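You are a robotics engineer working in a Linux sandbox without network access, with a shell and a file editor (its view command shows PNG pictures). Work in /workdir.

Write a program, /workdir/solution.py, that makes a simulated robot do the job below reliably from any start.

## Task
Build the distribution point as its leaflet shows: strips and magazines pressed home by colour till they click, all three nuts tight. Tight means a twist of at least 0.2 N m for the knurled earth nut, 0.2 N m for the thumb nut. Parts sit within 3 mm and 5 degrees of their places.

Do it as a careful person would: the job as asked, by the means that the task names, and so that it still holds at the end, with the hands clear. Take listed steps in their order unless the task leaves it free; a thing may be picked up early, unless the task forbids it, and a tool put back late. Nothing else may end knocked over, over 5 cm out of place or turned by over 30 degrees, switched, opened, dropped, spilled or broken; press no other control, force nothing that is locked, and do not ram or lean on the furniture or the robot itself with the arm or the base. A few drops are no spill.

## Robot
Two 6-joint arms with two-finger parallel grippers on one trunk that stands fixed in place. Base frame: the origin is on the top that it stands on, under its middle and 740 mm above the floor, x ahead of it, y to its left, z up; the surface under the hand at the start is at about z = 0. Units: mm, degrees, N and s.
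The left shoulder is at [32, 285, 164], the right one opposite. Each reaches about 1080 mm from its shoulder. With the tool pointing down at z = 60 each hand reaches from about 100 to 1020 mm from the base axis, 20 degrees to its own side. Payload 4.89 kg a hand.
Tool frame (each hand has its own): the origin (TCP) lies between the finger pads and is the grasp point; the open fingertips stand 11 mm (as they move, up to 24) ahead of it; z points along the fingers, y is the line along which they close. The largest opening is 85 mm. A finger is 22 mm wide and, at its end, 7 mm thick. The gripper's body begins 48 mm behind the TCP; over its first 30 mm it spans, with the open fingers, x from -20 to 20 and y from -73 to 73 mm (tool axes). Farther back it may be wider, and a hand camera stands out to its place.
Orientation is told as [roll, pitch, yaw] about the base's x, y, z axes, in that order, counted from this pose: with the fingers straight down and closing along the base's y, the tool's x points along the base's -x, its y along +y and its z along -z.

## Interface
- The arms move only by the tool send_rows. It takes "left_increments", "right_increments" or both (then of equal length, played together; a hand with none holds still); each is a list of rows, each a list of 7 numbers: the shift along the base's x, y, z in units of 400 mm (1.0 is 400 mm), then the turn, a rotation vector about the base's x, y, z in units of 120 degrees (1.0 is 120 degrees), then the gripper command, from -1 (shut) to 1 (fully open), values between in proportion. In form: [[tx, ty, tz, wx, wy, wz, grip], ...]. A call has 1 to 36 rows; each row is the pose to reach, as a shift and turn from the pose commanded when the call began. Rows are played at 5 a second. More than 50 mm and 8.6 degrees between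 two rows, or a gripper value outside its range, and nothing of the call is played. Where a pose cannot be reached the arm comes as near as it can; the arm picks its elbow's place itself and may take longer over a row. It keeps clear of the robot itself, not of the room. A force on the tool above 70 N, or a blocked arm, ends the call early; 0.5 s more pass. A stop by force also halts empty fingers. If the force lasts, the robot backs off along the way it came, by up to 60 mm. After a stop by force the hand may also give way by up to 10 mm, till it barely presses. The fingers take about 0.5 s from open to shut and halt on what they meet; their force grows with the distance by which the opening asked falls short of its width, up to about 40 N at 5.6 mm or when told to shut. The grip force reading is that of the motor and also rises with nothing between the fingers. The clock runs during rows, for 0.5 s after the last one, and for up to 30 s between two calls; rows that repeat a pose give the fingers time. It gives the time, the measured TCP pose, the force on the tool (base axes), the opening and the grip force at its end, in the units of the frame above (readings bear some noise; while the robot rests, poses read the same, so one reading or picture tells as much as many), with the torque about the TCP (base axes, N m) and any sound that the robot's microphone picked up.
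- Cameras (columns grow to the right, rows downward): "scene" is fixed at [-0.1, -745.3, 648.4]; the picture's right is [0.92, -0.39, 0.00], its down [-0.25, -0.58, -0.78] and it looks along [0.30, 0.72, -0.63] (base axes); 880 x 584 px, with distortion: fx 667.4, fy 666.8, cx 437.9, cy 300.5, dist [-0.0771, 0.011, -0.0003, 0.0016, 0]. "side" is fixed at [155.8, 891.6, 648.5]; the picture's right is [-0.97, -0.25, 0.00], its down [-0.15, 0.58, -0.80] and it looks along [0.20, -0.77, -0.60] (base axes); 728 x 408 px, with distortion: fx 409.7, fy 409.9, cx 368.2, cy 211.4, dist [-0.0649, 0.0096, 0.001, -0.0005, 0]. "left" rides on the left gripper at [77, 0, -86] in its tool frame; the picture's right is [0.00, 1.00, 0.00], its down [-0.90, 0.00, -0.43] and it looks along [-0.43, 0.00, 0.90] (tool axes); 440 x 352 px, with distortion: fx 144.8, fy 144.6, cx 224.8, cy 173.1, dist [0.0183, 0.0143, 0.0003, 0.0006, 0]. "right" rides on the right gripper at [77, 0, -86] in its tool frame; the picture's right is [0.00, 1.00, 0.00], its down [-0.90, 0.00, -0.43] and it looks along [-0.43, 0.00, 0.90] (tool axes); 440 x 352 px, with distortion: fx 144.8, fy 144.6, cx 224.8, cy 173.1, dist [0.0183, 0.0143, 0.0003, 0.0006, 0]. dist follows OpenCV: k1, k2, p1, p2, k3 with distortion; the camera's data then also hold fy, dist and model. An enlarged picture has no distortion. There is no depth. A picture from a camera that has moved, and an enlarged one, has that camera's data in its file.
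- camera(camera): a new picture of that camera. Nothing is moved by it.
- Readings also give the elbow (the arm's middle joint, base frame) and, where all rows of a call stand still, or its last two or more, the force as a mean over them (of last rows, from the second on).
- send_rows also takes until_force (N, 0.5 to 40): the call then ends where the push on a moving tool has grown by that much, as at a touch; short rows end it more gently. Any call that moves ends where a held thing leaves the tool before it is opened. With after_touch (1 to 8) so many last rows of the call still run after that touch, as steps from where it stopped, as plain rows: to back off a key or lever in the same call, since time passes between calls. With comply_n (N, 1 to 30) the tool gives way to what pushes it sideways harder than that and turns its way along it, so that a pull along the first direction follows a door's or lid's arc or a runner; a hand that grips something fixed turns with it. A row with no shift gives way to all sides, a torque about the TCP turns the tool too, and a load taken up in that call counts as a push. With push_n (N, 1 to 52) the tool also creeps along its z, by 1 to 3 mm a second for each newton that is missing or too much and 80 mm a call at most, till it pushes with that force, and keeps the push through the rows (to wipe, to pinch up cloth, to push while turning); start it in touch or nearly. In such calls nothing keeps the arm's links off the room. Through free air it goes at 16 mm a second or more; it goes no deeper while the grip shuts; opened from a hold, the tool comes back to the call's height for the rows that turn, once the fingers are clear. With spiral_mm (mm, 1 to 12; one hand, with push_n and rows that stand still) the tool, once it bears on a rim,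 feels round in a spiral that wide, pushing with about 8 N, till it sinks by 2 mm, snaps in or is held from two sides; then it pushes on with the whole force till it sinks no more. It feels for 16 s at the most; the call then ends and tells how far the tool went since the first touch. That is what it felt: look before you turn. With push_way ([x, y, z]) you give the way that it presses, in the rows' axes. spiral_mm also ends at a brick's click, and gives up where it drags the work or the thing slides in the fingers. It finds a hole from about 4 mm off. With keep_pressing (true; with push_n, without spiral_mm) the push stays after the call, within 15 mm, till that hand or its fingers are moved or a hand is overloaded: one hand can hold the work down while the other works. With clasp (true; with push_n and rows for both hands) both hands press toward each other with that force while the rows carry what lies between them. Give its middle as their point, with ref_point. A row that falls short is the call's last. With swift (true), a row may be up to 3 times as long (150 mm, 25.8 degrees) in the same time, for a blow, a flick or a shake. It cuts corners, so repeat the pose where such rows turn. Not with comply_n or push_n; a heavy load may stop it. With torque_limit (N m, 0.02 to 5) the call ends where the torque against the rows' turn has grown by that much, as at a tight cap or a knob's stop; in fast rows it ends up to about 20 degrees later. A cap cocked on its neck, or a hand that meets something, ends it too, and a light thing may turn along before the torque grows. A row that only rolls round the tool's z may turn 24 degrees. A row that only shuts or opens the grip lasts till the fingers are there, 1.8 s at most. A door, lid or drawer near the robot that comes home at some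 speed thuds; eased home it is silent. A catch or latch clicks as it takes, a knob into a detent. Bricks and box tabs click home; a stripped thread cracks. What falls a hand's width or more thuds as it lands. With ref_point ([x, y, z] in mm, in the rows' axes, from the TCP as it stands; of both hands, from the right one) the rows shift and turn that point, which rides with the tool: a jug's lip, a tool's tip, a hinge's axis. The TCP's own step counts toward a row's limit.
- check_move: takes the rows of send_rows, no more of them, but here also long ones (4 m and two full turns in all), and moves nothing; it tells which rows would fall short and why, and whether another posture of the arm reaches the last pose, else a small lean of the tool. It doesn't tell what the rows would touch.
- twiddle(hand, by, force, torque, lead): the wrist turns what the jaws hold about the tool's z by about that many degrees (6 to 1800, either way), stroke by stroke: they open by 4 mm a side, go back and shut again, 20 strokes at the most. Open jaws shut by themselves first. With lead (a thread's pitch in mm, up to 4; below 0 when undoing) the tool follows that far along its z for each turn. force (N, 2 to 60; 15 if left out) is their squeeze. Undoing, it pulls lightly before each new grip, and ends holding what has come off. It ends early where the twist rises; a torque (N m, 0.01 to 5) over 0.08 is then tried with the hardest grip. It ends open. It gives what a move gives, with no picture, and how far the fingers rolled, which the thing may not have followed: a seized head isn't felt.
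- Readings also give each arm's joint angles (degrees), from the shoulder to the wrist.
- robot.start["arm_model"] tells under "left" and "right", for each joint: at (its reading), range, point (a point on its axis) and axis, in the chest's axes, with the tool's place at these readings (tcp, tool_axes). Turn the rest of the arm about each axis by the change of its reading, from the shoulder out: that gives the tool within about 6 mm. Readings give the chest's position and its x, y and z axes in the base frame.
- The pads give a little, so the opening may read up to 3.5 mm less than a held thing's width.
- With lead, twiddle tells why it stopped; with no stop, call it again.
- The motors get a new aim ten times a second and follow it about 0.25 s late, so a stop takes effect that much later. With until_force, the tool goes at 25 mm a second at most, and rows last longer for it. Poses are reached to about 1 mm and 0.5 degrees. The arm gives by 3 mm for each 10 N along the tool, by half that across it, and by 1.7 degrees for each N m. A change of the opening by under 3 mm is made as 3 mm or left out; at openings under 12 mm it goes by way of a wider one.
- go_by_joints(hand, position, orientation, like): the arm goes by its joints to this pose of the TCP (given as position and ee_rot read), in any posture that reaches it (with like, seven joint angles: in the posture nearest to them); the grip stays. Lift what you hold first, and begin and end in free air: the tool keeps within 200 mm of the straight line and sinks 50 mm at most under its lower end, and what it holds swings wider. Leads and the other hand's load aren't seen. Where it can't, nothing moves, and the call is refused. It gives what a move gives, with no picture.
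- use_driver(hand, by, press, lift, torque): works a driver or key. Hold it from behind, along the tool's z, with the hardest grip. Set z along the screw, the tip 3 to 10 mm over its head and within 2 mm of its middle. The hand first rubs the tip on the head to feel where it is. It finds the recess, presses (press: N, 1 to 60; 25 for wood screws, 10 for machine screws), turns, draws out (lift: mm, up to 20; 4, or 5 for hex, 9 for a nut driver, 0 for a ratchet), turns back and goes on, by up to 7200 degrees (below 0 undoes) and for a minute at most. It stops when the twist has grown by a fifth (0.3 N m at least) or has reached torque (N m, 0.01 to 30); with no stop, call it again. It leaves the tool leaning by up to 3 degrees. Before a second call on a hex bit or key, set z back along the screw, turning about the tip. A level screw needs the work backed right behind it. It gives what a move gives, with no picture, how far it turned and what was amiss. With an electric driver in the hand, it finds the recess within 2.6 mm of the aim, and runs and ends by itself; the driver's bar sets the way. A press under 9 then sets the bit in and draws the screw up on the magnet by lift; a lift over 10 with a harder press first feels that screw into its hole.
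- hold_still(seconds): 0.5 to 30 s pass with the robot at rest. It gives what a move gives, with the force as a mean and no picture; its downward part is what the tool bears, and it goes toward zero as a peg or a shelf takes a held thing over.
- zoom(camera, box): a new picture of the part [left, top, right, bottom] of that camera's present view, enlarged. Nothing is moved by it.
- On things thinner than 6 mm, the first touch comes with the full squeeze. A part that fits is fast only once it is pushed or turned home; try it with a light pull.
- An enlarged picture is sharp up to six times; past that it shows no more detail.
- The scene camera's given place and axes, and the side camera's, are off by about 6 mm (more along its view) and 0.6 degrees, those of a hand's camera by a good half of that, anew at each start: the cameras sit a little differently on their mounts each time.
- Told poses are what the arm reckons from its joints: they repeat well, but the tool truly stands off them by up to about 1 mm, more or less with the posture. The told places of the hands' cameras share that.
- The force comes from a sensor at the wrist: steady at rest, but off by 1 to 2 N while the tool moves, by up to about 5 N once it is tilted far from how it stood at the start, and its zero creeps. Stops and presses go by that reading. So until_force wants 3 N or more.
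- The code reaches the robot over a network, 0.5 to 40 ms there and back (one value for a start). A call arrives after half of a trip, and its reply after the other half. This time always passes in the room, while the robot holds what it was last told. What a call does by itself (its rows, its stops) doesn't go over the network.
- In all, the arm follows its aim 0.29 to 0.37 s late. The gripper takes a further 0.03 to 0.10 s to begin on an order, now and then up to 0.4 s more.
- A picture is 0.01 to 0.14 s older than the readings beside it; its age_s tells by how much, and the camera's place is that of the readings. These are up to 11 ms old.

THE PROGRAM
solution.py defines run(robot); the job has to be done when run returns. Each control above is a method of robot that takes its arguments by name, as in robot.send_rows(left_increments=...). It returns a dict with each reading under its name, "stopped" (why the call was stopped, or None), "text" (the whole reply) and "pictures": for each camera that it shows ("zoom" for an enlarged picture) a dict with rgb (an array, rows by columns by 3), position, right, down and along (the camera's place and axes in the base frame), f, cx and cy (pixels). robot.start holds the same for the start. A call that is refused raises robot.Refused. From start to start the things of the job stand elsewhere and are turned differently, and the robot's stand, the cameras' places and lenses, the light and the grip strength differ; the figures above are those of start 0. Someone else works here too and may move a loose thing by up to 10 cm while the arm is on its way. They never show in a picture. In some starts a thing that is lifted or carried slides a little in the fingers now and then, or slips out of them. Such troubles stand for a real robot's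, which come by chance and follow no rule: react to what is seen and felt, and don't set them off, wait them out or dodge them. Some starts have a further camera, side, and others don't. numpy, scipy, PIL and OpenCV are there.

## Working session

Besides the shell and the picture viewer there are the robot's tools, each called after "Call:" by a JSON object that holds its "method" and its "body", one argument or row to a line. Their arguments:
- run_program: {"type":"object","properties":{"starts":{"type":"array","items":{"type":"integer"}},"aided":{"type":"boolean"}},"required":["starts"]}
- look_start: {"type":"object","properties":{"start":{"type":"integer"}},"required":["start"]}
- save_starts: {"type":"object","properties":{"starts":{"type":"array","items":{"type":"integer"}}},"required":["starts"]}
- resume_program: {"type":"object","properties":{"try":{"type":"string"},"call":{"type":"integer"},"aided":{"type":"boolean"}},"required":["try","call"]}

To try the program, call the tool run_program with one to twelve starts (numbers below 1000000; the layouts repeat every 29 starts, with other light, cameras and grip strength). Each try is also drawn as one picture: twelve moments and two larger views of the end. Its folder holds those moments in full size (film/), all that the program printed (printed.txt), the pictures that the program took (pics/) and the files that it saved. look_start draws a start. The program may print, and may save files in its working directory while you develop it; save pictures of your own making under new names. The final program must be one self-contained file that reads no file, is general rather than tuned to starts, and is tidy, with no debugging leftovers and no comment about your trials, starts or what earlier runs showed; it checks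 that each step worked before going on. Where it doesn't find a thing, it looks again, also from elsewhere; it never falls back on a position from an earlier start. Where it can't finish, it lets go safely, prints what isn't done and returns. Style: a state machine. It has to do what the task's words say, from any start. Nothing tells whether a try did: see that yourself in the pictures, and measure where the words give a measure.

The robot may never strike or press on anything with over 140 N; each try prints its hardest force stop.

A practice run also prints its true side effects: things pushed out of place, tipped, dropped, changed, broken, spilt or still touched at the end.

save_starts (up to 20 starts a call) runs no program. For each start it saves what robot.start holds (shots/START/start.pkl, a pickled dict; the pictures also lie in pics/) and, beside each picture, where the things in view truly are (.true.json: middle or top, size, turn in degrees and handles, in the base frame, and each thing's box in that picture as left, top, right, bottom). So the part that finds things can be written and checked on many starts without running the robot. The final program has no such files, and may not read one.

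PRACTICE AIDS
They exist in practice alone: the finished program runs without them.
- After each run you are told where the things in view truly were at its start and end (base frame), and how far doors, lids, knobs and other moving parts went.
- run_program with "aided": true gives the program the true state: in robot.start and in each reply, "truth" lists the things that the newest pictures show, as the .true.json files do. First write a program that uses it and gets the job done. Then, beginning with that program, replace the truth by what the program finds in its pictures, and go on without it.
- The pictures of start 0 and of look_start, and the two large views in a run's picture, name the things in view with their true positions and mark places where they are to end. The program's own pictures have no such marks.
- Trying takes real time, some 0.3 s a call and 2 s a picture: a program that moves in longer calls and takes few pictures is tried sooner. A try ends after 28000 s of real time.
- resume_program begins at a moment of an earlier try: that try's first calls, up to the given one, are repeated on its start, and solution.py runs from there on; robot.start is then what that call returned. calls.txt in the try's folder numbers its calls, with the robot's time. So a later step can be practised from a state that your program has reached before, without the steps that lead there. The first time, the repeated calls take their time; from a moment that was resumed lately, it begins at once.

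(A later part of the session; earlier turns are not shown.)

```bash
cd /workdir/dev; cat /tmp/qa.txt; python3 sl.py 027_start7 108 130 j | cut -c1-250; for s in 19 1 14; do echo == $s; python3 sl.py 027_start$s 100 | grep -v "identify\|hold " | cut -c1-170 | tail -n +3 | head -24; done
```

```text
20 cpu 37 s 210 rL30/1 lL12n/11 TIGHT first grommet ('right', array([ 22., -21.,   0.])) 19s rv l/11 l/12 rL15/4 rL30>12/12 r/12 rL15/6 r/5 r>12/6 l/11 l/11 r/10
19 cpu 13 s 169 earth bar NOPICK [ 582. -487.] r/4 rL30/3 r/5 r/10 l/12 l>11/11 r/6 r>11/5 rL15>12/5 l/12 l/11 r/12
[('<module>', 51), ('travel', 1223)] [(array([  5., 330., 520.,  90.,  90.,  -0.]), array([ 401., -315.,  442.])), (array([-41., 487., 176.,  90.,  90.,  41.]), array([340.,   0.,  98.]))]
16 cpu 6 s 31 rL30/2 rv TROUBLE earth nut no free way was found for the left arm
see 108_46 learn_hold cover q=0.95 like=0.00/0.0 d=[0.2 -0.1 0.3 0 0.0 -0] at=[273.8 381.6 -0.7] yaw=6.3 up=[0 0 1] px=0.8 cpu=0.1
#109 L {left: 2r [0,0,25,0,0,0,-1]} -> t100.4; p[273.5,381.5,108.7]; r[-0.1,-0.3,-173.7]; F[0,0.2,-3.2]; M[-0.01,-0.02,-0.02]; w14.1; ff28.7; joint angles: [-27.6,-45.6,0,152,106.1,90.2,158.7]
see 110_47 hold cover* q=0.96 like=0.00/0.0 d=[0 0 0 0 0 0] at=[273.4 381.6 24.3] yaw=6.4 up=[0 0 1] px=0.8 cpu=0.0
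STATE carry cover left t=100 call=110 way=(5,30) hold=[0.2 -0.1 0.3 0 0.0 0]
#111 L check_move {left: 30r [31,-173.9,88.7,0,-0.3,-3,-1]} -> left hand would fall short: row 30 (row 30: joint 6 at its end (1 is at the shoulder); short by 3.0 mm and 24.0 degrees; another posture of the arm reaches the last pose)
#112 L check_move {left: 30r [31,-173.9,88.7,0,-0.3,-3,-1]} -> left hand would fall short: row 29,30 (row 29: joint 6 at its end (1 is at the shoulder); short by 3.0 mm and 24.0 degrees; another posture of the arm reaches the last pose)
#113 L check_move {left: 30r [31,-173.9,88.7,0,-0.3,-3,-1]} -> left hand would fall short: row 29,30 (row 29: joint 6 at its end (1 is at the shoulder); short by 3.0 mm and 24.0 degrees; another posture of the arm reaches the last pose)
#114 L check_move {left: 30r [31,-173.9,88.7,0,-0.3,-3,-1]} -> left hand would fall short: row 28,29,30 (row 28: joint 6 at its end (1 is at the shoulder); short by 3.0 mm and 24.0 degrees; another posture of the arm reaches the last pose)
#115 L check_move {left: 30r [31,-173.9,88.7,0,-0.3,-3,-1]} -> left hand would fall short: row 30 (row 30: the arm would meet the robots body; short by 11.0 mm and 140.0 degrees; another posture of the arm reaches the last pose)
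#116 L check_move {left: 30r [31,-173.9,88.7,-1.7,35.5,355.2,-1]} -> left hand would fall short: row 30 (row 30: joint 6 at its end (1 is at the shoulder); short by 56.0 mm and 312.0 degrees; another posture of the arm reaches the last pose)
#117 L check_move {left: 30r [31,-173.9,88.7,0,-0.3,-3,-1]} -> left hand would fall short: row 30 (row 30: joint 5 at its end (1 is at the shoulder); short by 48.0 mm and 261.0 degrees; another posture of the arm reaches the last pose)
#118 L check_move {left: 30r [31,-173.9,88.7,0,-0.3,-3,-1]} -> left hand would fall short: row 30 (row 30: the arm would meet the robots body; short by 34.0 mm and 190.0 degrees; another posture of the arm reaches the last pose)
TROUBLE in carry: no free way was found for the left arm
STATE recover cover left t=100 call=118 way=(5,30) hold=[0.2 -0.1 0.3 0 0.0 0]
#119 R hold_still {seconds: 0.5} -> t110.3; p[406.8,-499.5,441.3]; r[0.2,0.2,-34.9]; F[0.4,-0.4,-0.1]; mF[0.37,-0.44,0.02]; M[0.05,0.08,-0.01]; w85.2; ff0.1; joint angles: [-35.2,-19.7,0,92,72.1,89.8,-0.3]
STATE carry cover left t=110 call=119 way=(5,30) hold=[0.2 -0.1 0.3 0 0.0 0]
#120 L check_move {left: 30r [57.1,-317.3,95.3,-0.3,1,-276.2,-1]} -> every row is in reach
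#121 L {left: 28r [86,-153.3,82.6,-0.5,0.2,-167.6,-1]} -> t117.0; p[360,228.6,190.9]; r[-0.2,0,18.7]; F[0.1,0.6,-3.2]; M[-0.08,0.01,-0.01]; w14.1; ff28.4; joint angles: [10.3,-19.2,0,128.9,109.8,89.9,29]
#122 L {left: 19r [-28.9,-164,12.7,-0.1,-0,-108.6,-1]} -> t121.5; p[331.2,64.4,203.7]; r[0.1,-0.2,-90.1]; F[0.1,0.3,-3]; M[-0.05,0.02,0]; w14.1; ff28.2; joint angles: [35.1,-5.4,0,116.6,111.4,89.9,-54.9]
see 123_48 lying case q=0.84 like=0.83/0.9 d=[0 -0.6 0 -0.1 -0.2 -0] at=[329.9 64.2 0] yaw=-90.0 up=[0 0 1] px=1.0 cpu=0.5
see 124_49 hold cover* q=0.88 like=0.00/0.0 d=[0 0 0.1 0 0.1 -0] at=[331.4 64.4 119.4] yaw=90.0 up=[0 0 1] px=0.8 cpu=0.1
#125 L check_move {left: 2r [-1.3,-0.4,-90.4,0.1,0.1,0.1,-1]} -> every row is in reach
STATE line_up cover left t=122 call=125 way=(5,30) hold=[0.2 -0.1 0.3 0 0.1 -0]
#126 L {left: 4r [-1.3,-0.4,-29.7,0.1,0.1,0.1,-1]} -> t123.9; p[329.3,64.5,173.7]; r[0.1,-0.2,-90.1]; F[0.3,0.3,-2.6]; M[-0.02,0.02,0.01]; w14.1; ff28.9; joint angles: [35.3,-3.7,0,119.9,116.4,89.9,-54.8]
#127 L {left: 4r [0,0,-29.7,0,0,0,-1]} -> t125.4; p[329.7,64.3,144.6]; r[0.1,-0.2,-90.1]; F[0.3,-0.2,-3]; M[0.05,0.02,0.02]; w14.1; ff29.1; joint angles: [35.3,-1.5,0,122.6,121.4,89.9,-54.8]
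see 128_50 hold cover* q=0.89 like=0.00/0.0 d=[0 0 0 0 0 0] at=[329.8 64.0 60.2] yaw=90.0 up=[0 0 1] px=0.8 cpu=0.1
see 129_51 seat case q=0.89 like=0.00/0.0 d=[-0.4 -0.3 -0.3 -0.1 0 -0.1] at=[329.7 64.7 -0.3] yaw=-90.0 up=[0 0 1] px=0.6 cpu=0.1
#130 L {left: 2r [0.1,0.2,-0.6,0.3,0.1,0,-1]} -> t126.9; p[329.5,64.5,143.7]; r[0.1,0.3,-90.1]; F[0.3,0,-2.9]; M[0.02,0,0.01]; w14.1; ff28.5; joint angles: [35.5,-1.2,0,122.4,121.2,90.3,-54.5]
STATE press cover left t=127 call=130 way=(5,30) hold=[0.2 -0.1 0.3 0 0.0 0]
== 19
STATE find cover right t=85 call=102 way=(0,30)
see 113_47 rummage cover~ q=0.55 like=0.77/0.8 d=[-24.7 19.6 0.3 -0.6 -23.1 6.7] at=[287.4 -222.3 28.7] yaw=102.9 up=[0.4 -0.4 0.8] px=1.0 cpu=13.6
see 113_48 rummage cover~ q=0.45 like=0.75/0.6 d=[5.5 0.5 -10.9 2.4 4.7 0.9] at=[285.1 -224.0 14.9] yaw=101.9 up=[0.3 -0.3 0.9] px=1.0 cpu=2.2
see 122_50 rummage cover~ q=0.47 like=0.93/0.4 d=[-30.0 24.5 -34.8 8.7 -7.5 -2] at=[280.4 -229.4 -5.5] yaw=91.6 up=[0.1 -0.3 1] px=0.9 cpu=12.6
see 122_51 rummage cover~ q=0.47 like=0.91/0.3 d=[-11.6 -3.3 7.1 -4.6 7.5 4.7] at=[287.1 -240.0 5.3] yaw=98.2 up=[0 -0.3 0.9] px=1.0 cpu=2.0
see 123_52 rummage cover~ q=0.36 like=0.58/0.6 d=[-30.3 -29.5 23.7 15.7 -7.8 3.3] at=[445.6 5.6 51.8] yaw=146.0 up=[0.1 -0.1 1] px=1.3 cpu=12.0
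see 133_57 rummage cover~ q=0.52 like=0.71/0.5 d=[-13.4 5.8 -42.2 40.6 -17.2 20.9] at=[274.0 -231.6 -15.1] yaw=91.4 up=[0.3 0.4 0.9] px=1.0 cpu=14.7
see 133_58 rummage cover~ q=0.47 like=0.71/0.4 d=[-4.2 3.2 -12.6 -0.7 6.7 2.3] at=[271.5 -245.7 -25.5] yaw=94.3 up=[0.2 0.4 0.9] px=1.0 cpu=2.3
see 134_59 rummage cover~ q=0.46 like=0.77/1.0 d=[29.9 -30.7 35.1 44.7 -16.3 75.2] at=[452.9 -117.6 63.9] yaw=110.1 up=[0.1 -0.2 1] px=1.0 cpu=13.8
see 134_60 rummage cover~ q=0.39 like=0.75/1.0 d=[-0.2 -11.5 4.1 7.8 3.6 2.7] at=[450.2 -124.8 70.8] yaw=113.6 up=[0.2 -0.1 1] px=1.0 cpu=2.1
see 135_61 rummage cover~ q=0.34 like=0.62/0.4 d=[-28.4 -20.3 -0.6 30.9 1.9 0.3] at=[423.9 14.5 23.4] yaw=140.5 up=[0 0.1 1] px=1.1 cpu=11.1
see 148_69 rummage cover~ q=0.58 like=0.85/0.5 d=[-4.3 -29.3 -39.6 50.8 23.5 2.6] at=[302.1 -246.8 -16.1] yaw=97.9 up=[-0.4 0.4 0.8] px=0.9 cpu=13.6
see 148_70 rummage cover~ q=0.48 like=0.89/0.5 d=[-5.3 0.8 -14.1 3.2 -4.0 -2.8] at=[300.6 -252.3 -28.8] yaw=95.7 up=[-0.3 0.5 0.8] px=0.9 cpu=2.1
see 161_79 rummage cover~ q=0.53 like=0.78/0.6 d=[10.1 20.0 -10.2 -1.1 -0.3 0.8] at=[281.9 -236.5 6] yaw=98.1 up=[0 -0.4 0.9] px=1.0 cpu=10.9
see 161_80 rummage cover~ q=0.45 like=0.87/0.6 d=[3.9 -0.8 -7.3 -7.1 5.3 -3.4] at=[286.7 -235.0 1.8] yaw=92.7 up=[-0.1 -0.5 0.8] px=1.0 cpu=1.7
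see 162_81 rummage cover~ q=0.76 like=0.80/1.0 d=[-7.0 -21.4 1.9 41.0 0.6 -4] at=[308.6 -106.2 22.7] yaw=140.6 up=[0 0.3 1] px=0.8 cpu=10.5
see 162_82 rummage cover~ q=0.79 like=0.86/1.0 d=[1.2 -0.4 6.8 0.6 -0.5 -0.4] at=[306.8 -108.0 29.3] yaw=140.5 up=[0 0.3 1] px=0.8 cpu=2.0
see 178_87 rummage cover~ q=0.53 like=0.64/1.0 d=[-30.5 -25.3 28.5 46.4 -9.2 -1.3] at=[263.0 -184.4 53.9] yaw=7.8 up=[0.2 0.4 0.9] px=1.0 cpu=11.7
see 178_88 rummage cover~ q=0.40 like=0.65/1.0 d=[-5.1 -3.5 9.3 -0.5 -3.6 -2.8] at=[260.5 -182.8 64] yaw=7.5 up=[0.2 0.4 0.9] px=1.1 cpu=1.9
see 204_95 rummage cover~ q=0.58 like=0.82/0.5 d=[5.0 5.8 -36.9 20.9 24.4 -12.5] at=[289.2 -253.5 -13.2] yaw=99.1 up=[-0.4 0 0.9] px=0.9 cpu=13.5
see 204_96 rummage cover~ q=0.45 like=0.78/0.4 d=[-8.4 1.1 -15.4 -7.8 7.1 3.8] at=[295.8 -255.6 -28.3] yaw=92.3 up=[-0.5 -0.1 0.8] px=0.9 cpu=2.2
FOUND case [288.2 -237.1 48.8] 0.85; cover [313.8 -99.4 64.8] 0.79 MISSING []
STATE approach cover right t=326 call=214 way=(0,30)
see 219_102 lying cover q=0.87 like=0.89/0.9 d=[0.1 0.6 -1.7 0.2 0.1 -0.1] at=[306.3 -108.6 27.6] yaw=140.4 up=[0 0.3 1] px=0.9 cpu=0.9
== 1
STATE find cover right t=99 call=101 way=(5,30)
see 116_49 rummage cover~ q=0.53 like=0.74/0.8 d=[-24.1 -19.8 -9.3 42.5 -16.7 15] at=[322.1 72.3 17.7] yaw=78.5 up=[0.3 0.4 0.9] px=0.9 cpu=13.3
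see 116_50 rummage cover~ q=0.44 like=0.72/0.7 d=[6.1 3.1 -4.8 -0.1 -9.0 -0.3] at=[320.9 81.6 12.9] yaw=78.9 up=[0.4 0.3 0.8] px=0.9 cpu=2.1
see 126_57 rummage cover~ q=0.59 like=0.81/1.0 d=[13.9 23.6 0.6 26.0 28.3 82.2] at=[296.9 176.1 13.8] yaw=-141.8 up=[0 0.3 1] px=1.0 cpu=11.8
see 126_58 rummage cover~ q=0.61 like=0.88/0.9 d=[2.7 -9.4 12.5 4.8 3.8 -3.7] at=[300.0 181.5 26.9] yaw=-146.0 up=[0.1 0.3 0.9] px=1.1 cpu=1.8
see 127_59 rummage cover~ q=0.52 like=0.76/0.8 d=[-0.1 -30.9 -9.8 -31.6 17.3 69.5] at=[245.6 118.1 0.5] yaw=160.7 up=[0 -0.5 0.9] px=1.0 cpu=13.0
see 127_60 rummage cover~ q=0.51 like=0.84/0.8 d=[6.0 -6.6 -8.5 -7.4 -2.8 -3.5] at=[254.6 120.7 -9.2] yaw=159.2 up=[-0.1 -0.5 0.8] px=0.9 cpu=2.2
FOUND case [314.7 66.1 48.9] 0.86; cover [295.5 193.5 61.8] 0.61 MISSING []
STATE approach cover right t=136 call=127 way=(5,30)
see 133_61 lying cover q=0.74 like=0.90/0.9 d=[7.8 0.8 3.1 -0.3 2.5 -2.3] at=[294.7 177.3 29.8] yaw=-148.4 up=[0 0.3 0.9] px=0.9 cpu=0.8
see 133_62 lying cover q=0.74 like=0.90/0.9 d=[7.8 0.8 3.1 -0.3 2.5 -2.3] at=[294.7 177.3 29.8] yaw=-148.4 up=[0 0.3 0.9] px=0.9 cpu=1.3
STATE approach cover right t=184 call=133 way=(0,30)
see 136_63 lying cover q=0.77 like=0.90/0.9 d=[0.6 0.3 2.7 -0.2 1.4 -0] at=[295.0 177.2 32.4] yaw=-148.3 up=[0 0.3 0.9] px=0.9 cpu=0.8
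see 136_64 lying cover q=0.77 like=0.90/0.9 d=[0.6 0.3 2.7 -0.2 1.4 -0] at=[295.0 177.2 32.4] yaw=-148.3 up=[0 0.3 0.9] px=0.9 cpu=1.3
STATE grip cover right t=187 call=137 way=(0,30)
see 140_65 lying cover q=0.78 like=0.79/0.9 d=[0.8 -0.1 0 0.2 0.8 0] at=[294.8 177.1 32.5] yaw=-148.3 up=[0 0.3 0.9] px=0.8 cpu=0.6
STATE carry cover right t=204 call=145 way=(0,30) hold=[0 -0.2 0.6 -0.6 0.1 -0]
see 148_68 lying case q=0.87 like=0.88/0.9 d=[-0.3 -1.9 1.1 0 0.2 -0] at=[312.8 66.7 1.1] yaw=-95.8 up=[0 0 1] px=1.0 cpu=0.5
STATE line_up cover right t=210 call=150 way=(0,30) hold=[0 -0.2 0.6 -0.5 0.1 -0]
see 154_71 seat case q=0.90 like=0.00/0.0 d=[0.3 0.4 0.8 0 0 -0] at=[313.2 66.2 0.8] yaw=-95.9 up=[0 0 1] px=0.6 cpu=0.1
STATE press cover right t=215 call=155 way=(0,30) hold=[-0.1 -0.2 0.6 -0.5 0.1 -0]
sink 6.0 -> height -0.57 side [-0.6 -0.2]
sink 10.0 -> height -0.57 side [-0.5 0.1]
height -0.57
== 14
see 128_53 lying cover q=0.86 like=0.91/0.9 d=[-1.2 -1.4 -0.1 0 0.0 -0.1] at=[187.7 175.9 -0.1] yaw=89.8 up=[0 0 1] px=1.0 cpu=0.3
STATE grip cover right t=91 call=129 way=(0,30)
see 132_54 lying cover q=0.83 like=0.88/0.8 d=[-0.2 -0.4 -0.2 0 0.0 0] at=[188.1 175.7 -0.2] yaw=89.8 up=[0 0 1] px=0.8 cpu=0.2
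STATE carry cover right t=100 call=137 way=(0,30) hold=[0.2 -0.2 0.2 -0.2 0 0]
TROUBLE in carry: TEST DROP path
STATE recover cover right t=124 call=154 way=(0,30) hold=[0.2 -0.2 0.2 -0.2 0 0]
STATE find cover right t=124 call=155 way=(0,30)
see 180_64 rummage cover~ q=0.53 like=0.73/0.6 d=[-15.5 4.4 -32.1 23.9 -22.1 13.7] at=[306.4 -79.5 -9.4] yaw=87.8 up=[0.4 0 0.9] px=1.0 cpu=13.8
see 180_65 rummage cover~ q=0.36 like=0.65/0.4 d=[-4.6 5.5 -3.8 -0.2 2.4 -3.1] at=[302.3 -85.4 -13.2] yaw=84.8 up=[0.3 0 0.9] px=1.0 cpu=2.3
see 181_66 rummage cover~ q=0.85 like=0.93/1.0 d=[-13.2 -11.9 8.4 17.9 5.9 -2.5] at=[244.4 72.0 20.4] yaw=59.9 up=[-0.1 -0.1 1] px=0.9 cpu=11.9
see 181_67 rummage cover~ q=0.78 like=0.93/1.0 d=[0 0 0 0 0 0] at=[244.4 72.0 20.3] yaw=59.9 up=[-0.1 -0.1 1] px=0.9 cpu=1.8
FOUND case [295.9 -80.7 48.1] 0.88; cover [243.0 77.3 57.1] 0.78 MISSING []
STATE approach cover right t=134 call=181 way=(0,30)
see 184_68 lying cover q=0.89 like=0.94/0.9 d=[0.4 -0.2 -0.2 0.2 0.1 -0] at=[244.6 72.2 20.1] yaw=59.9 up=[-0.1 -0.1 1] px=0.9 cpu=0.6
see 184_69 lying cover q=0.89 like=0.94/0.9 d=[0.4 -0.2 -0.2 0.2 0.1 -0] at=[244.6 72.2 20.1] yaw=59.9 up=[-0.1 -0.1 1] px=0.9 cpu=1.1
STATE grip cover left t=178 call=185 way=(0,30)
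see 188_70 lying cover q=0.90 like=0.93/0.9 d=[0.1 -0.7 0.1 -0.1 0 0] at=[245.3 71.9 20.3] yaw=59.9 up=[-0.1 -0.1 1] px=0.9 cpu=0.5
STATE carry cover left t=194 call=193 way=(0,30) hold=[-0.5 -0.1 -0.7 -0.1 0 -0]
see 196_73 lying case q=0.87 like=0.89/0.9 d=[0.1 2.4 -0.4 0 0.1 0.1] at=[296.1 -78.3 -0.4] yaw=-4.6 up=[0 0 1] px=1.0 cpu=0.5
STATE line_up cover left t=198 call=198 way=(0,30) hold=[-0.6 0 -0.6 -0.1 0 -0]
see 202_76 seat case q=0.79 like=0.00/0.0 d=[-0.4 -0.5 -0.3 0.1 0 0.1] at=[295.7 -78.7 -0.3] yaw=-4.6 up=[0 0 1] px=0.7 cpu=0.1
STATE press cover left t=203 call=203 way=(0,30) hold=[-0.6 -0.1 -0.6 -0.1 0 -0]
sink 6.0 -> height 0.36 side [1.0 -0.2]
sink 10.0 -> height 0.26 side [1.0 -0.3]
```

```bash
cd /workdir; ls dev | head -150; wc -l dev/[a-g]_*.py
```

```text
a_geom.py
b_things.py
base.py
build.py
c_vision.bak
c_vision.py
cal0.pkl
cal1.pkl
calR.pkl
colours.pkl
d_arm.py
dv.py
e1.py
e2.py
e3.py
e4.py
e5.py
e_room.py
ed.py
f_eyes.py
fv.py
g_job.py
k1.py
k2.py
k3.py
lib.py
m1.py
m10.py
m2.py
m3.py
m4.py
m5.py
m6.py
m7.py
m8.py
m9.py
meas.py
mkexp.sh
mkrun.py
mont.py
mounts.pkl
old020
old021
old022
ovm.py
p1.py
p2.py
p3.py
p4.py
p5.py
q1.py
q2.py
q3.py
q4.py
q5.py
q6.py
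q7.py
rows1.pkl
rows11.pkl
sl.py
t1.py
t10.py
t11.py
t12.py
t13.py
t14.py
t15.py
t2.py
t3.py
t4.py
t5.py
t6.py
t7.py
t8.py
t9.py
x1.py
x2.py
x3.py
x4.py
x5.py
x6.py
x7.py
x8.py
x_common.py
x_dev.py
x_probe.py
x_run.py
   240 dev/a_geom.py
   225 dev/b_things.py
   269 dev/c_vision.py
   242 dev/d_arm.py
   473 dev/e_room.py
   271 dev/f_eyes.py
   412 dev/g_job.py
  2132 total
```

```bash
cd /workdir/dev; cat a_geom.py b_things.py
```

```text
"""Builds the distribution point: earth bar and nut, grommets, strips, magazines, cover and thumb nuts.

The hand cameras are calibrated on the fingers, every thing is measured by fitting its edges to enlarged
pictures, and a state machine takes the parts through find, pick, turn over, fit and check.
Units are mm, degrees, N and s; poses are 4 x 4 matrices in the base frame unless named otherwise.
"""
import collections
import contextlib
import copy
import dataclasses
import functools
import itertools
import math
import re
import typing

import cv2
import numpy as np
from scipy.spatial.transform import Rotation

# ---------------------------------------------------------------------------------------------- geometry

X, Y, Z = np.eye(3)


def pose(rot=None, at=(0, 0, 0)):
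    out = np.eye(4)
    if rot is not None:
        out[:3, :3] = rot
    out[:3, 3] = at
    return out


def shift(x=0.0, y=0.0, z=0.0):
    return pose(at=(x, y, z))


def rotvec_matrix(radians):
    return cv2.Rodrigues(np.asarray(radians, float))[0]


def turn(axis, degrees):
    return pose(rotvec_matrix(np.asarray(axis, float) * math.radians(degrees)))


def inv(p):
    return pose(p[:3, :3].T, -p[:3, :3].T @ p[:3, 3])


def apply(p, points):
    return np.asarray(points, float) @ p[:3, :3].T + p[:3, 3]


def unit(v):
    return v / np.maximum(np.linalg.norm(v, axis=-1, keepdims=True), 1e-12)


def rotvec_of(p):
    """The turn of a pose as a rotation vector in degrees."""
    return Rotation.from_matrix(p[:3, :3]).as_rotvec(degrees=True)


def from_twist(twist):
    """A pose from a shift and a rotation vector in degrees."""
    return pose(rotvec_matrix(np.radians(twist[3:])), twist[:3])


def to_twist(p):
    return np.concatenate([p[:3, 3], rotvec_of(p)])


def gap(a, b):
    """Distance and angle between two poses."""
    d = to_twist(inv(a) @ b)
    return np.linalg.norm(d[:3]), np.linalg.norm(d[3:])


def nearest_axis(direction):
    return np.sign(direction) * (np.arange(3) == np.abs(direction).argmax())


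def heading(p):
    return math.degrees(math.atan2(p[1, 0], p[0, 0]))


def on_table(x, y, yaw):
    return shift(x, y) @ turn(Z, yaw)


def wrap(degrees):
    return (degrees + 180.0) % 360.0 - 180.0


def lattice(*axes):
    return np.stack(np.meshgrid(*axes, indexing="ij"), -1)


def ramp(values, low, high):
    return np.clip((values - low) / (high - low), 0, 1)


class Solid:
    """A rigid thing made of boxes and upright cylinders, with the edges that a picture of it shows."""

    def __init__(self, boxes=(), cylinders=(), rings=(), lines=(), spacing=2.0):
        # boxes: (x0, x1, y0, y1, z0, z1, colour); cylinders: (x, y, radius, z0, z1, colour)
        # rings: (x, y, z, radius) and lines: (start, end) are further edges; a colour ending in "~" shows none
        self.pieces = list(boxes), list(cylinders), list(rings)
        spans = np.array([b[:6] for b in boxes], float).reshape(-1, 3, 2)
        self.low, self.high = spans.min(2), spans.max(2)
        self.cylinders = np.array([c[:5] for c in cylinders], float).reshape(-1, 5)
        self.colours = [b[6] for b in boxes] + [c[5] for c in cylinders]
        self.spacing = spacing
        c = self.cylinders
        self.all_low = np.vstack([self.low, np.c_[c[:, :2] - c[:, 2:3], c[:, 3]]])
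        self.all_high = np.vstack([self.high, np.c_[c[:, :2] + c[:, 2:3], c[:, 4]]])
        self.bounds = np.array([self.all_low.min(0), self.all_high.max(0)])
        self.corners = np.array(list(itertools.product(*self.bounds.T)))
        edges = [*self._box_edges(), *self._round_edges(rings), *self._line_edges(lines)]
        edges = np.vstack(edges) if edges else np.zeros((0, 9))
        self.points, self.tangents, self.outward = edges[:, :3], edges[:, 3:6], edges[:, 6:]

    def piece_at(self, points):
        """The index of the last piece that holds each point, or -1."""
        p = points[:, None]
        c = self.cylinders
        in_box = ((p > self.low) & (p < self.high)).all(2)
        in_cylinder = (np.hypot(p[..., 0] - c[:, 0], p[..., 1] - c[:, 1]) < c[:, 2]) \
            & (p[..., 2] > c[:, 3]) & (p[..., 2] < c[:, 4])
        inside = np.hstack([in_box, in_cylinder])
        return np.where(inside.any(1), inside.shape[1] - 1 - inside[:, ::-1].argmax(1), -1)

    def _true_edges(self, points, tangents, first, second):
        """Keeps the points where the surface bends or changes its colour."""
        offsets = np.array([a * first + b * second for a, b in ((1, 1), (1, -1), (-1, -1), (-1, 1))])
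        pieces = np.array([self.piece_at(points + 0.03 * o) for o in offsets])
        names = np.array(self.colours + [""])[pieces]
        filled = pieces >= 0
        kinds = np.array([len(set(n) - {""}) for n in names.T])
        count = filled.sum(0)
        keep = ((count == 1) | (count == 3) | ((count == 2) & (kinds == 2))) & ~np.char.endswith(names, "~").any(0)
        outward = unit((offsets * ~filled[..., None]).sum(0))
        return np.hstack([points, tangents, outward])[keep]

    def _box_edges(self):
        for low, high in zip(self.low, self.high):
            for axis in range(3):
                length = high[axis] - low[axis]
                if length < 2.5:
                    continue
                count = max(1, int(length / self.spacing))
                u, v = (axis + 1) % 3, (axis + 2) % 3
                for a, b in itertools.product((low[u], high[u]), (low[v], high[v])):
                    points = np.zeros((count, 3))
                    points[:, axis] = low[axis] + (np.arange(count) + 0.5) * length / count
                    points[:, u], points[:, v] = a, b
                    along, first, second = (np.tile(np.eye(3)[k], (count, 1)) for k in (axis, u, v))
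                    yield self._true_edges(points, along, first, second)

    def _round_edges(self, rings):
        circles = [(x, y, z, r, False) for x, y, r, z0, z1 in self.cylinders for z in (z0, z1)]
        for x, y, z, radius, drawn in circles + [(*ring, True) for ring in rings]:
            count = max(16, int(2 * math.pi * radius / self.spacing))
            angle = np.arange(count) * 2 * math.pi / count
            radial = np.c_[np.cos(angle), np.sin(angle), np.zeros(count)]
            points, tangents, up = (x, y, z) + radius * radial, np.cross(Z, radial), np.tile(Z, (count, 1))
            yield np.hstack([points, tangents, up]) if drawn else self._true_edges(points, tangents, radial, up)

    @staticmethod
    def _line_edges(lines, count=12):
        for start, end in np.array(lines, float):
            points = np.linspace(start, end, count)
            yield np.hstack([points, np.tile(unit(end - start), (count, 1)), np.zeros((count, 3))])

    def joined(self, other, x, y, z):
        """This solid with the other one set into it at that place."""
        (boxes, cylinders, rings), (more_boxes, more_cylinders, more_rings) = self.pieces, other.pieces
        return Solid(boxes + [(*np.add(b[:6], (x, x, y, y, z, z)), b[6]) for b in more_boxes],
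                     cylinders + [(*np.add(c[:5], (x, y, 0, z, z)), c[5]) for c in more_cylinders],
                     rings + [np.add(ring, (x, y, z, 0)) for ring in more_rings], spacing=self.spacing)

    def with_edges(self, points, tangents):
        """The same shape with no other edges than these."""
        twin = copy.copy(self)
        twin.points, twin.tangents, twin.outward, twin.spacing = points, tangents, 0 * points, math.inf
        return twin

    def edges_from(self, eye):
        """Edge points, their tangents and outward directions, with the outlines of cylinders seen from the eye."""
        points, tangents, outward = [self.points], [self.tangents], [self.outward]
        for (x, y, radius, z0, z1), colour in zip(self.cylinders, self.colours[len(self.low):]):
            count = int((z1 - z0) / self.spacing)
            distance = math.hypot(eye[0] - x, eye[1] - y)
            if count < 2 or distance < 1.5 * radius or colour.endswith("~"):
                continue
            for sign in (1, -1):
                angle = math.atan2(eye[1] - y, eye[0] - x) + sign * math.acos(radius / distance)
                radial = np.array([math.cos(angle), math.sin(angle), 0.0])
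                heights = z0 + (np.arange(count) + 0.5) * (z1 - z0) / count
                points.append((x, y, 0) + radius * radial + heights[:, None] * Z)
                tangents.append(np.tile(Z, (count, 1)))
                outward.append(np.tile(radial, (count, 1)))
        return np.vstack(points), np.vstack(tangents), np.vstack(outward)

    def first_hit(self, starts, ends, margin=0.0):
        """For each segment the piece that it meets first (or -1), and how far along it that is."""
        starts, ends = np.broadcast_arrays(starts, ends)
        way = ends - starts
        way = np.where(np.abs(way) < 1e-9, 1e-9, way)
        a = (self.all_low - margin - starts[:, None]) / way[:, None]
        b = (self.all_high + margin - starts[:, None]) / way[:, None]
        enter, leave = np.minimum(a, b).max(2), np.maximum(a, b).min(2)
        if len(self.cylinders):
            offset = starts[:, None, :2] - self.cylinders[:, :2]
            square = (way[:, :2] ** 2).sum(1)[:, None]
            middle = -(offset * way[:, None, :2]).sum(2) / square
            spread = middle ** 2 - ((offset ** 2).sum(2) - (self.cylinders[:, 2] + margin) ** 2) / square
            half = np.where(spread > 0, np.sqrt(np.abs(spread)), -1e9)
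            n = len(self.low)
            enter[:, n:] = np.maximum(enter[:, n:], middle - half)
            leave[:, n:] = np.minimum(leave[:, n:], middle + half)
        enter = np.where((enter < leave) & (leave > 0) & (enter < 1), enter, np.inf)
        depth = enter.min(1)
        return np.where(np.isfinite(depth), enter.argmin(1), -1), depth

    def distance(self, points):
        """How far each point is from the pieces' bounding boxes (below 0 inside)."""
        d = np.maximum(self.all_low - points[:, None], points[:, None] - self.all_high)
        return (np.linalg.norm(np.maximum(d, 0), axis=2) + np.minimum(d.max(2), 0)).min(1)


def mirrored(boxes, x=False, y=False):
    """The boxes together with their mirror images."""
    boxes = list(boxes)
    if x:
        boxes += [(-b[1], -b[0], *b[2:]) for b in boxes]
    if y:
        boxes += [(b[0], b[1], -b[3], -b[2], *b[4:]) for b in boxes]
    return boxes


# ------------------------------------------------------------------------------------------------ things
# Each thing's frame has its origin under its middle as it stands upright, x along its length.

ROW_Y = {"green": -12.0, "orange": 26.0, "blue": 64.0}     # the strips' rows across the case
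STUD_Y, POST_X, SLOT_X = -60.0, 87.0, 65.0
FLOOR, WALL_TOP, STUD_TOP, POST_TOP, COVER_TOP = 4.5, 31.0, 45.0, 98.0, 54.0
POST_TIPS = [(POST_X, 0, POST_TOP), (-POST_X, 0, POST_TOP)]
DETOUR = 40.0       # the cost of a grip after which a part has to be set down as it lay
HAND_GAP = 46.0     # between two hands along a part that both hold
HANDLE = (-34.45, 34.45, -6.7, 6.7, COVER_TOP, 74.3)


def case_solid(colour, fine):
    boxes = [(-106, 106, -94, 94, 0, FLOOR, "grey"), (-106, 106, 90.1, 94, 0, WALL_TOP, "grey"),
             (-53, 53, -94, -90.1, 0, WALL_TOP, "grey"), (-106, 106, -94, -90.1, 0, 11.1, "grey"),
             (-35.8, 35.8, STUD_Y - 10.3, STUD_Y + 10.3, 1, 20.7, "grey")]
    boxes += mirrored([(102.1, 106, -94, 94, 0, WALL_TOP, "grey"), (77, 106, -94, -90.1, 0, WALL_TOP, "grey"),
                       (52.35, 65.7, -27.8, 80, 1, 20.9, "grey")], x=True)
    boxes += [(-52, 52, y - 7, y + 7, 3, FLOOR, stripe) for stripe, y in ROW_Y.items()]
    cylinders = [(0, STUD_Y, 3, 10, STUD_TOP - 1.2, "brass")]
    for x in (POST_X, -POST_X):
        cylinders += [(x, 0, 2.9, 20, POST_TOP - 1.6, "grey"), (x, 0, 6, 1, 29.4, "grey")]
    if fine:
        boxes += mirrored([(52.6, 66.1, y - 13.5, y + 13.5, 19, 29.4, "grey~") for y in ROW_Y.values()], x=True)
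        boxes += mirrored([(24, 34.5, STUD_Y + s * 7, STUD_Y + s * 10.5, 10, 25, "grey~") for s in (1, -1)], x=True)
    return Solid(boxes, cylinders, spacing=3.0)


def strip_solid(colour, fine):
    boxes = [(-62, 62, -10, 10, 0, 19.8, colour)] + mirrored([(-52, 52, 3, 9, 19, 24.6, colour)], y=True)
    return Solid(boxes + mirrored([(-51.3, 51.3, 3, 9, 24.5, 31.4, "white")], y=True), spacing=1.5)


def magazine_solid(colour, fine):
    boxes = [(-57.75, 57.75, -10.95, 10.95, 10.7, 27.4, colour), (-48, 48, -2.6, 2.6, 1.6, 11, "brass"),
             (-46.7, 46.7, -1.5, 1.5, 0.1, 11, "brass")]
    boxes += mirrored([(52.2, 57.75, -10.95, 10.95, 0, 11, colour)], x=True)
    if fine:
        boxes += [(-53, 53, -6.45, 6.45, 27, 27.8, "black")]
        boxes += [(10.4 * i - 50.55, 10.4 * i - 43.05, -5.15, 5.15, 27, 28.5, "white") for i in range(10)]
    else:
        boxes += [(-52, 52, -6, 6, 27, 28, "white")]
    return Solid(boxes, spacing=1.5)


def bar_solid(colour, fine):
    screws = (-30, -21, 21, 30)
    boxes = [(-35.75, 35.75, -6.85, 6.85, 0, 12, colour)] + [(x - 1.5, x + 1.5, -6.9, 6.9, 4.5, 7.5, "black~") for x in screws]
    return Solid(boxes, [(x, 0, 2.95, 11, 12.1, "white") for x in screws], [(0, 0, z, 3.8) for z in (-0.2, 12)], spacing=1.0)


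def grommet_solid(colour, fine):
    boxes = mirrored([(-15.9, 15.9, 2.55, 7.45, 0, 19.2, colour)], y=True) + [(-11.6, 11.6, -4, 4, 0, 19.2, colour)]
    return Solid(boxes, spacing=1.0)


def nut_solid(colour, fine):
    cylinders = [(0, 0, 13, 5.3, 15.4, colour), (0, 0, 8, 0, 6, colour)]
    return Solid(cylinders=cylinders, rings=[(0, 0, z, 3.3) for z in (-0.3, 15.9)], spacing=1.0)


def cover_solid(colour, fine):
    """The cover's opaque parts: its rim, corner posts, handle and the rings round its holes."""
    boxes = mirrored([(102.8, 106.25, -94.25, 94.25, 0, 7.8, colour)], x=True)
    boxes += mirrored([(-106.25, 106.25, 90.8, 94.25, 0, 7.8, colour)], y=True)
    boxes += mirrored([(102.8, 106.25, 90.8, 94.25, 0, COVER_TOP, colour)], x=True, y=True)
    rings = [(x, 0, COVER_TOP + 0.1, r) for x in (POST_X, -POST_X) for r in (3.9, 9.35)]
    return Solid(boxes + [(*HANDLE, colour)], rings=rings, spacing=2.0)


@dataclasses.dataclass(frozen=True)
class Kind:
    """What all things of one kind have in common."""
    name: str
    solid: typing.Callable      # makes its shape from a colour, in fine or in coarse detail
    patch: tuple                # by which it is noticed from above: length, width, height, and breadth of its border
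    rests: tuple = ((0, 0, 1),)     # its own axes that may point up as it lies on the table
    width: float = 0.0          # between the fingers, as it stands upright
    tips: float = 3.0           # how far over its underside the fingertips stay
    entry: float = 0.0          # how far over its seat it first meets the case
    inside: float = 0.0         # how far over its seat it is surely past that rim
    push: float = 10.0          # the force that takes it home
    snaps: bool = False         # it clicks home, and is long enough for two hands


FACES = ((0, 0, 1), (0, 1, 0), (0, -1, 0), (0, 0, -1))
CASE = Kind("case", case_solid, (212, 188, 10, 9))
COVER = Kind("cover", cover_solid, CASE.patch, width=14, tips=59, entry=14, inside=5)
BAR = Kind("bar", bar_solid, (72, 15, 8, 8), FACES, width=14, tips=2, entry=23, inside=2)
NUT = Kind("nut", nut_solid, (24, 24, 9, 12), ((0, 0, 1), (1, 0, 0), (0, 0, -1)), width=26, tips=4, entry=11, inside=8.5)
GROMMET = Kind("grommet", grommet_solid, (32, 17, 11, 9), ((0, 0, 1), (0, 1, 0), (1, 0, 0)), width=15, entry=20, inside=14, push=18)
STRIP = Kind("strip", strip_solid, (120, 24, 16, 12), FACES, width=20, entry=9, inside=4.5, push=32, snaps=True)
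MAGAZINE = Kind("magazine", magazine_solid, STRIP.patch, FACES, width=22, tips=6, entry=11, inside=5, push=32, snaps=True)


class Thing:
    """A thing of the job: its shape, its seat in the case, and where it is believed to be.

    A hold is its pose in the frame of the tool that has it; a grip is the tool's pose in its frame.
    """

    def __init__(self, name, kind, colour, seat=(0, 0, 0)):
        self.name, self.kind, self.colour, self.seat = name, kind, colour, shift(*seat)
        self.solid, self.sketch = kind.solid(colour, True), kind.solid(colour, False)
        self.halo = "black" if kind is COVER else colour        # the shade that should not go on round it
        low, high = self.solid.bounds
        self.size, self.middle = high - low, (low + high) / 2
        top = COVER_TOP if kind is COVER else high[2]
        blocks = [(low[0], high[0], low[1], high[1], 0, top, "~")] + [(*HANDLE, "~")] * (kind is COVER)
        self.block = self.sketch if kind is STRIP else self.solid if kind is CASE else Solid(blocks)
        hull = lattice(*[np.linspace(a, b, 2 + int((b - a) / 30)) for a, b in zip(low, (*high[:2], top))]).reshape(-1, 3)
        self.hull = np.c_[hull, np.zeros(len(hull))]
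        self.rim = np.c_[self.solid.points, np.zeros(len(self.solid.points))][::1 + len(self.solid.points) // 300]
        self.pose = None        # in the base frame, while it lies loose
        self.score = 0.0        # how well it matched the picture there
        self.last_place = None  # where to look first when it is lost
        self.seated = False     # it sits at its seat, or (a nut) on its thread
        self.tight = False      # a nut has taken the torque
        self.done = False

    def lose(self, at):
        self.pose, self.score, self.last_place = None, 0.0, apply(at, self.middle)[:2]

    def take_in(self, part):
        """From now on the part's edges help to tell where this thing is."""
        self.solid = self.solid.joined(part.solid, *part.seat[:3, 3])
        self.sketch = self.sketch.joined(part.sketch, *part.seat[:3, 3])

    def is_over(self, case, at):
        """Whether with that pose it stands upright in the way into its seat."""
        offset = inv(case @ self.seat) @ at
        lined_up = self.kind is NUT or abs(offset[1, 0]) < 0.05
        return lined_up and offset[2, 2] > 0.99 and np.linalg.norm(offset[:2, 3]) < 2.5 and offset[2, 3] < self.kind.inside

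    def resting(self, up):
        """Its pose with the given axis of its own upward and its middle over the origin of the table."""
        up = np.asarray(up, float)
        along = Z if up[0] or up[1] and self.kind is NUT else X
        lying = pose(np.array([along, np.cross(up, along), up]))
        return shift(z=abs(up @ self.size) / 2) @ lying @ pose(at=-self.middle)

    def doubt(self, up):
        """How much better it has to match to be taken to lie with that axis upward; on its head it shows little of itself."""
        return 0.15 * (up[2] < -0.5) if self.kind.snaps else 0.02 * (up[2] < 0.5)

    def aligned(self, at, axis, direction, middle):
        """The pose after the least turn that lays its axis along the direction, with its middle at that point."""
        turned = Rotation.align_vectors([direction], [at[:3, :3] @ axis])[0].as_matrix() @ at[:3, :3]
        return pose(turned, middle - turned @ self.middle)

    def rolled(self, at, degrees):
        """The pose after a turn about its own length."""
        return at @ pose(at=self.middle) @ turn(X, degrees) @ pose(at=-self.middle)

    def squared(self, hold):
        """The hold once the pads have lined it up between them."""
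        if self.kind is NUT:
            hold = hold @ turn(Z, math.degrees(math.atan2(-hold[1, 0], hold[1, 1])))
        return self.aligned(hold, nearest_axis(hold[1, :3]), Y, apply(hold, self.middle) * (1, 0, 1))

    def width(self, hold):
        """The opening of the fingers in that hold."""
        closing = np.abs(hold[1, :3]).argmax()
        return self.kind.width if closing == 1 else self.size[closing]

    def rest_in(self, hold):
        """Of its axes that can point up when it is set down from that hold, the one nearest to its top."""
        axes = np.vstack([self.kind.rests, np.negative(self.kind.rests)])
        return max(axes, key=lambda axis: min(-hold[2, :3] @ axis, 0.55) + 0.01 * axis[2])

    def can_go_in(self, hold):
        return abs(hold[1, 1]) > 0.8 and -hold[2, 2] > (0.9 if self.kind is NUT else 0.55)

    def grip(self, up, yaw=0.0, along=0.0, lean=0.0, tilt=0.0):
        """A grip from the side of that axis.

        The tool leans about the line along which its fingers close, and tilts across that line.
        """
        tips = (self.kind.tips if up[2] > 0 else 3.0) + np.abs(np.sin(np.radians([lean, tilt]))) @ (11, 19)
        at_tips = inv(self.resting(up)) @ shift(along, 0, tips) @ turn(Z, yaw) @ turn(X, tilt) @ turn(Y, lean) @ TOOL_DOWN
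        return at_tips @ shift(z=-fingertip(self.width(inv(at_tips))))

    def tipping_grip(self, up, new_up, side):
        """A grip that leans halfway between two of its axes, so that it can be set down with either one upward."""
        ahead, closing = -unit(up + new_up), side * np.cross(up, new_up)
        tips = self.middle + sum(axis * (9.3 - abs(axis @ self.size) / 2) for axis in (up, new_up))
        at_tips = pose(np.c_[np.cross(closing, ahead), closing, ahead], tips)
        return at_tips @ shift(z=-fingertip(self.width(inv(at_tips))))

    @functools.cache
    def grips(self, up):
        """(cost, grip) for the ways to pick it up with that axis upward; those that get it no nearer to upright cost most."""
        kind, up, upright = self.kind, np.array(up), up[2] > 0
        yaws, alongs, leans, tilts = (0, 180), (0,), (0, 15, -15, 30, -30, 45, -45)[:7 if upright else 5], (0, 12, -12, 22, -22)
        if kind is NUT:
            yaws, leans = range(0, 360, 30 if up[2] else 180), (0,)
        elif kind is COVER:
            leans, tilts = leans[:5], (0,)
        elif kind is BAR:
            alongs = (0, 10, -10, 24, -24)
        elif kind.snaps:
            alongs = (0, 12, -12, 30, -30, 45, -45) if upright else (8, -8, 23, -23, 38, -38)
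        tilts = [tilt for tilt in tilts if abs(up @ self.size) - 3 - 28 * abs(math.sin(math.radians(tilt))) > 3]
        options = []
        if not upright and not kind.snaps:
            options = [(0.0, turn(Z, spin) @ self.tipping_grip(up, new_up, side))
                       for spin in range(0, 360, 30 if kind is NUT and up[2] else 360) for side in (1, -1)
                       for new_up in ([Z] if up[2] == 0 else [X] if kind is NUT else [Y, -Y])]
        for yaw, along, lean, tilt in itertools.product(yaws, alongs, leans, tilts):
            off_middle = HAND_GAP - abs(along) if kind.snaps and up[1] else abs(along)
            cost = abs(lean) / 3 + abs(tilt) / 1.5 + off_middle / 3 + DETOUR * (not upright and not kind.snaps)
            options.append((cost, self.grip(up, yaw, along, lean, tilt)))
        return options


def make_parts():
    """The parts in the leaflet's order."""
    parts = [Thing("earth bar", BAR, "brass", (0, STUD_Y, 22)), Thing("earth nut", NUT, "brass", (0, STUD_Y, 34))]
    ends = (("first", 1), ("second", -1))
    parts += [Thing(f"{name} grommet", GROMMET, "black", (end * SLOT_X, -92, 12)) for name, end in ends]
    parts += [Thing(f"{colour} {kind.name}", kind, colour, (0, y, z))
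              for kind, z in ((STRIP, 22), (MAGAZINE, 43)) for colour, y in ROW_Y.items()]
    parts += [Thing("cover", COVER, "grey", (0, 0, 32))]
    return parts + [Thing(f"{name} thumb nut", NUT, "black", (end * POST_X, 0, 32 + COVER_TOP)) for name, end in ends]
```

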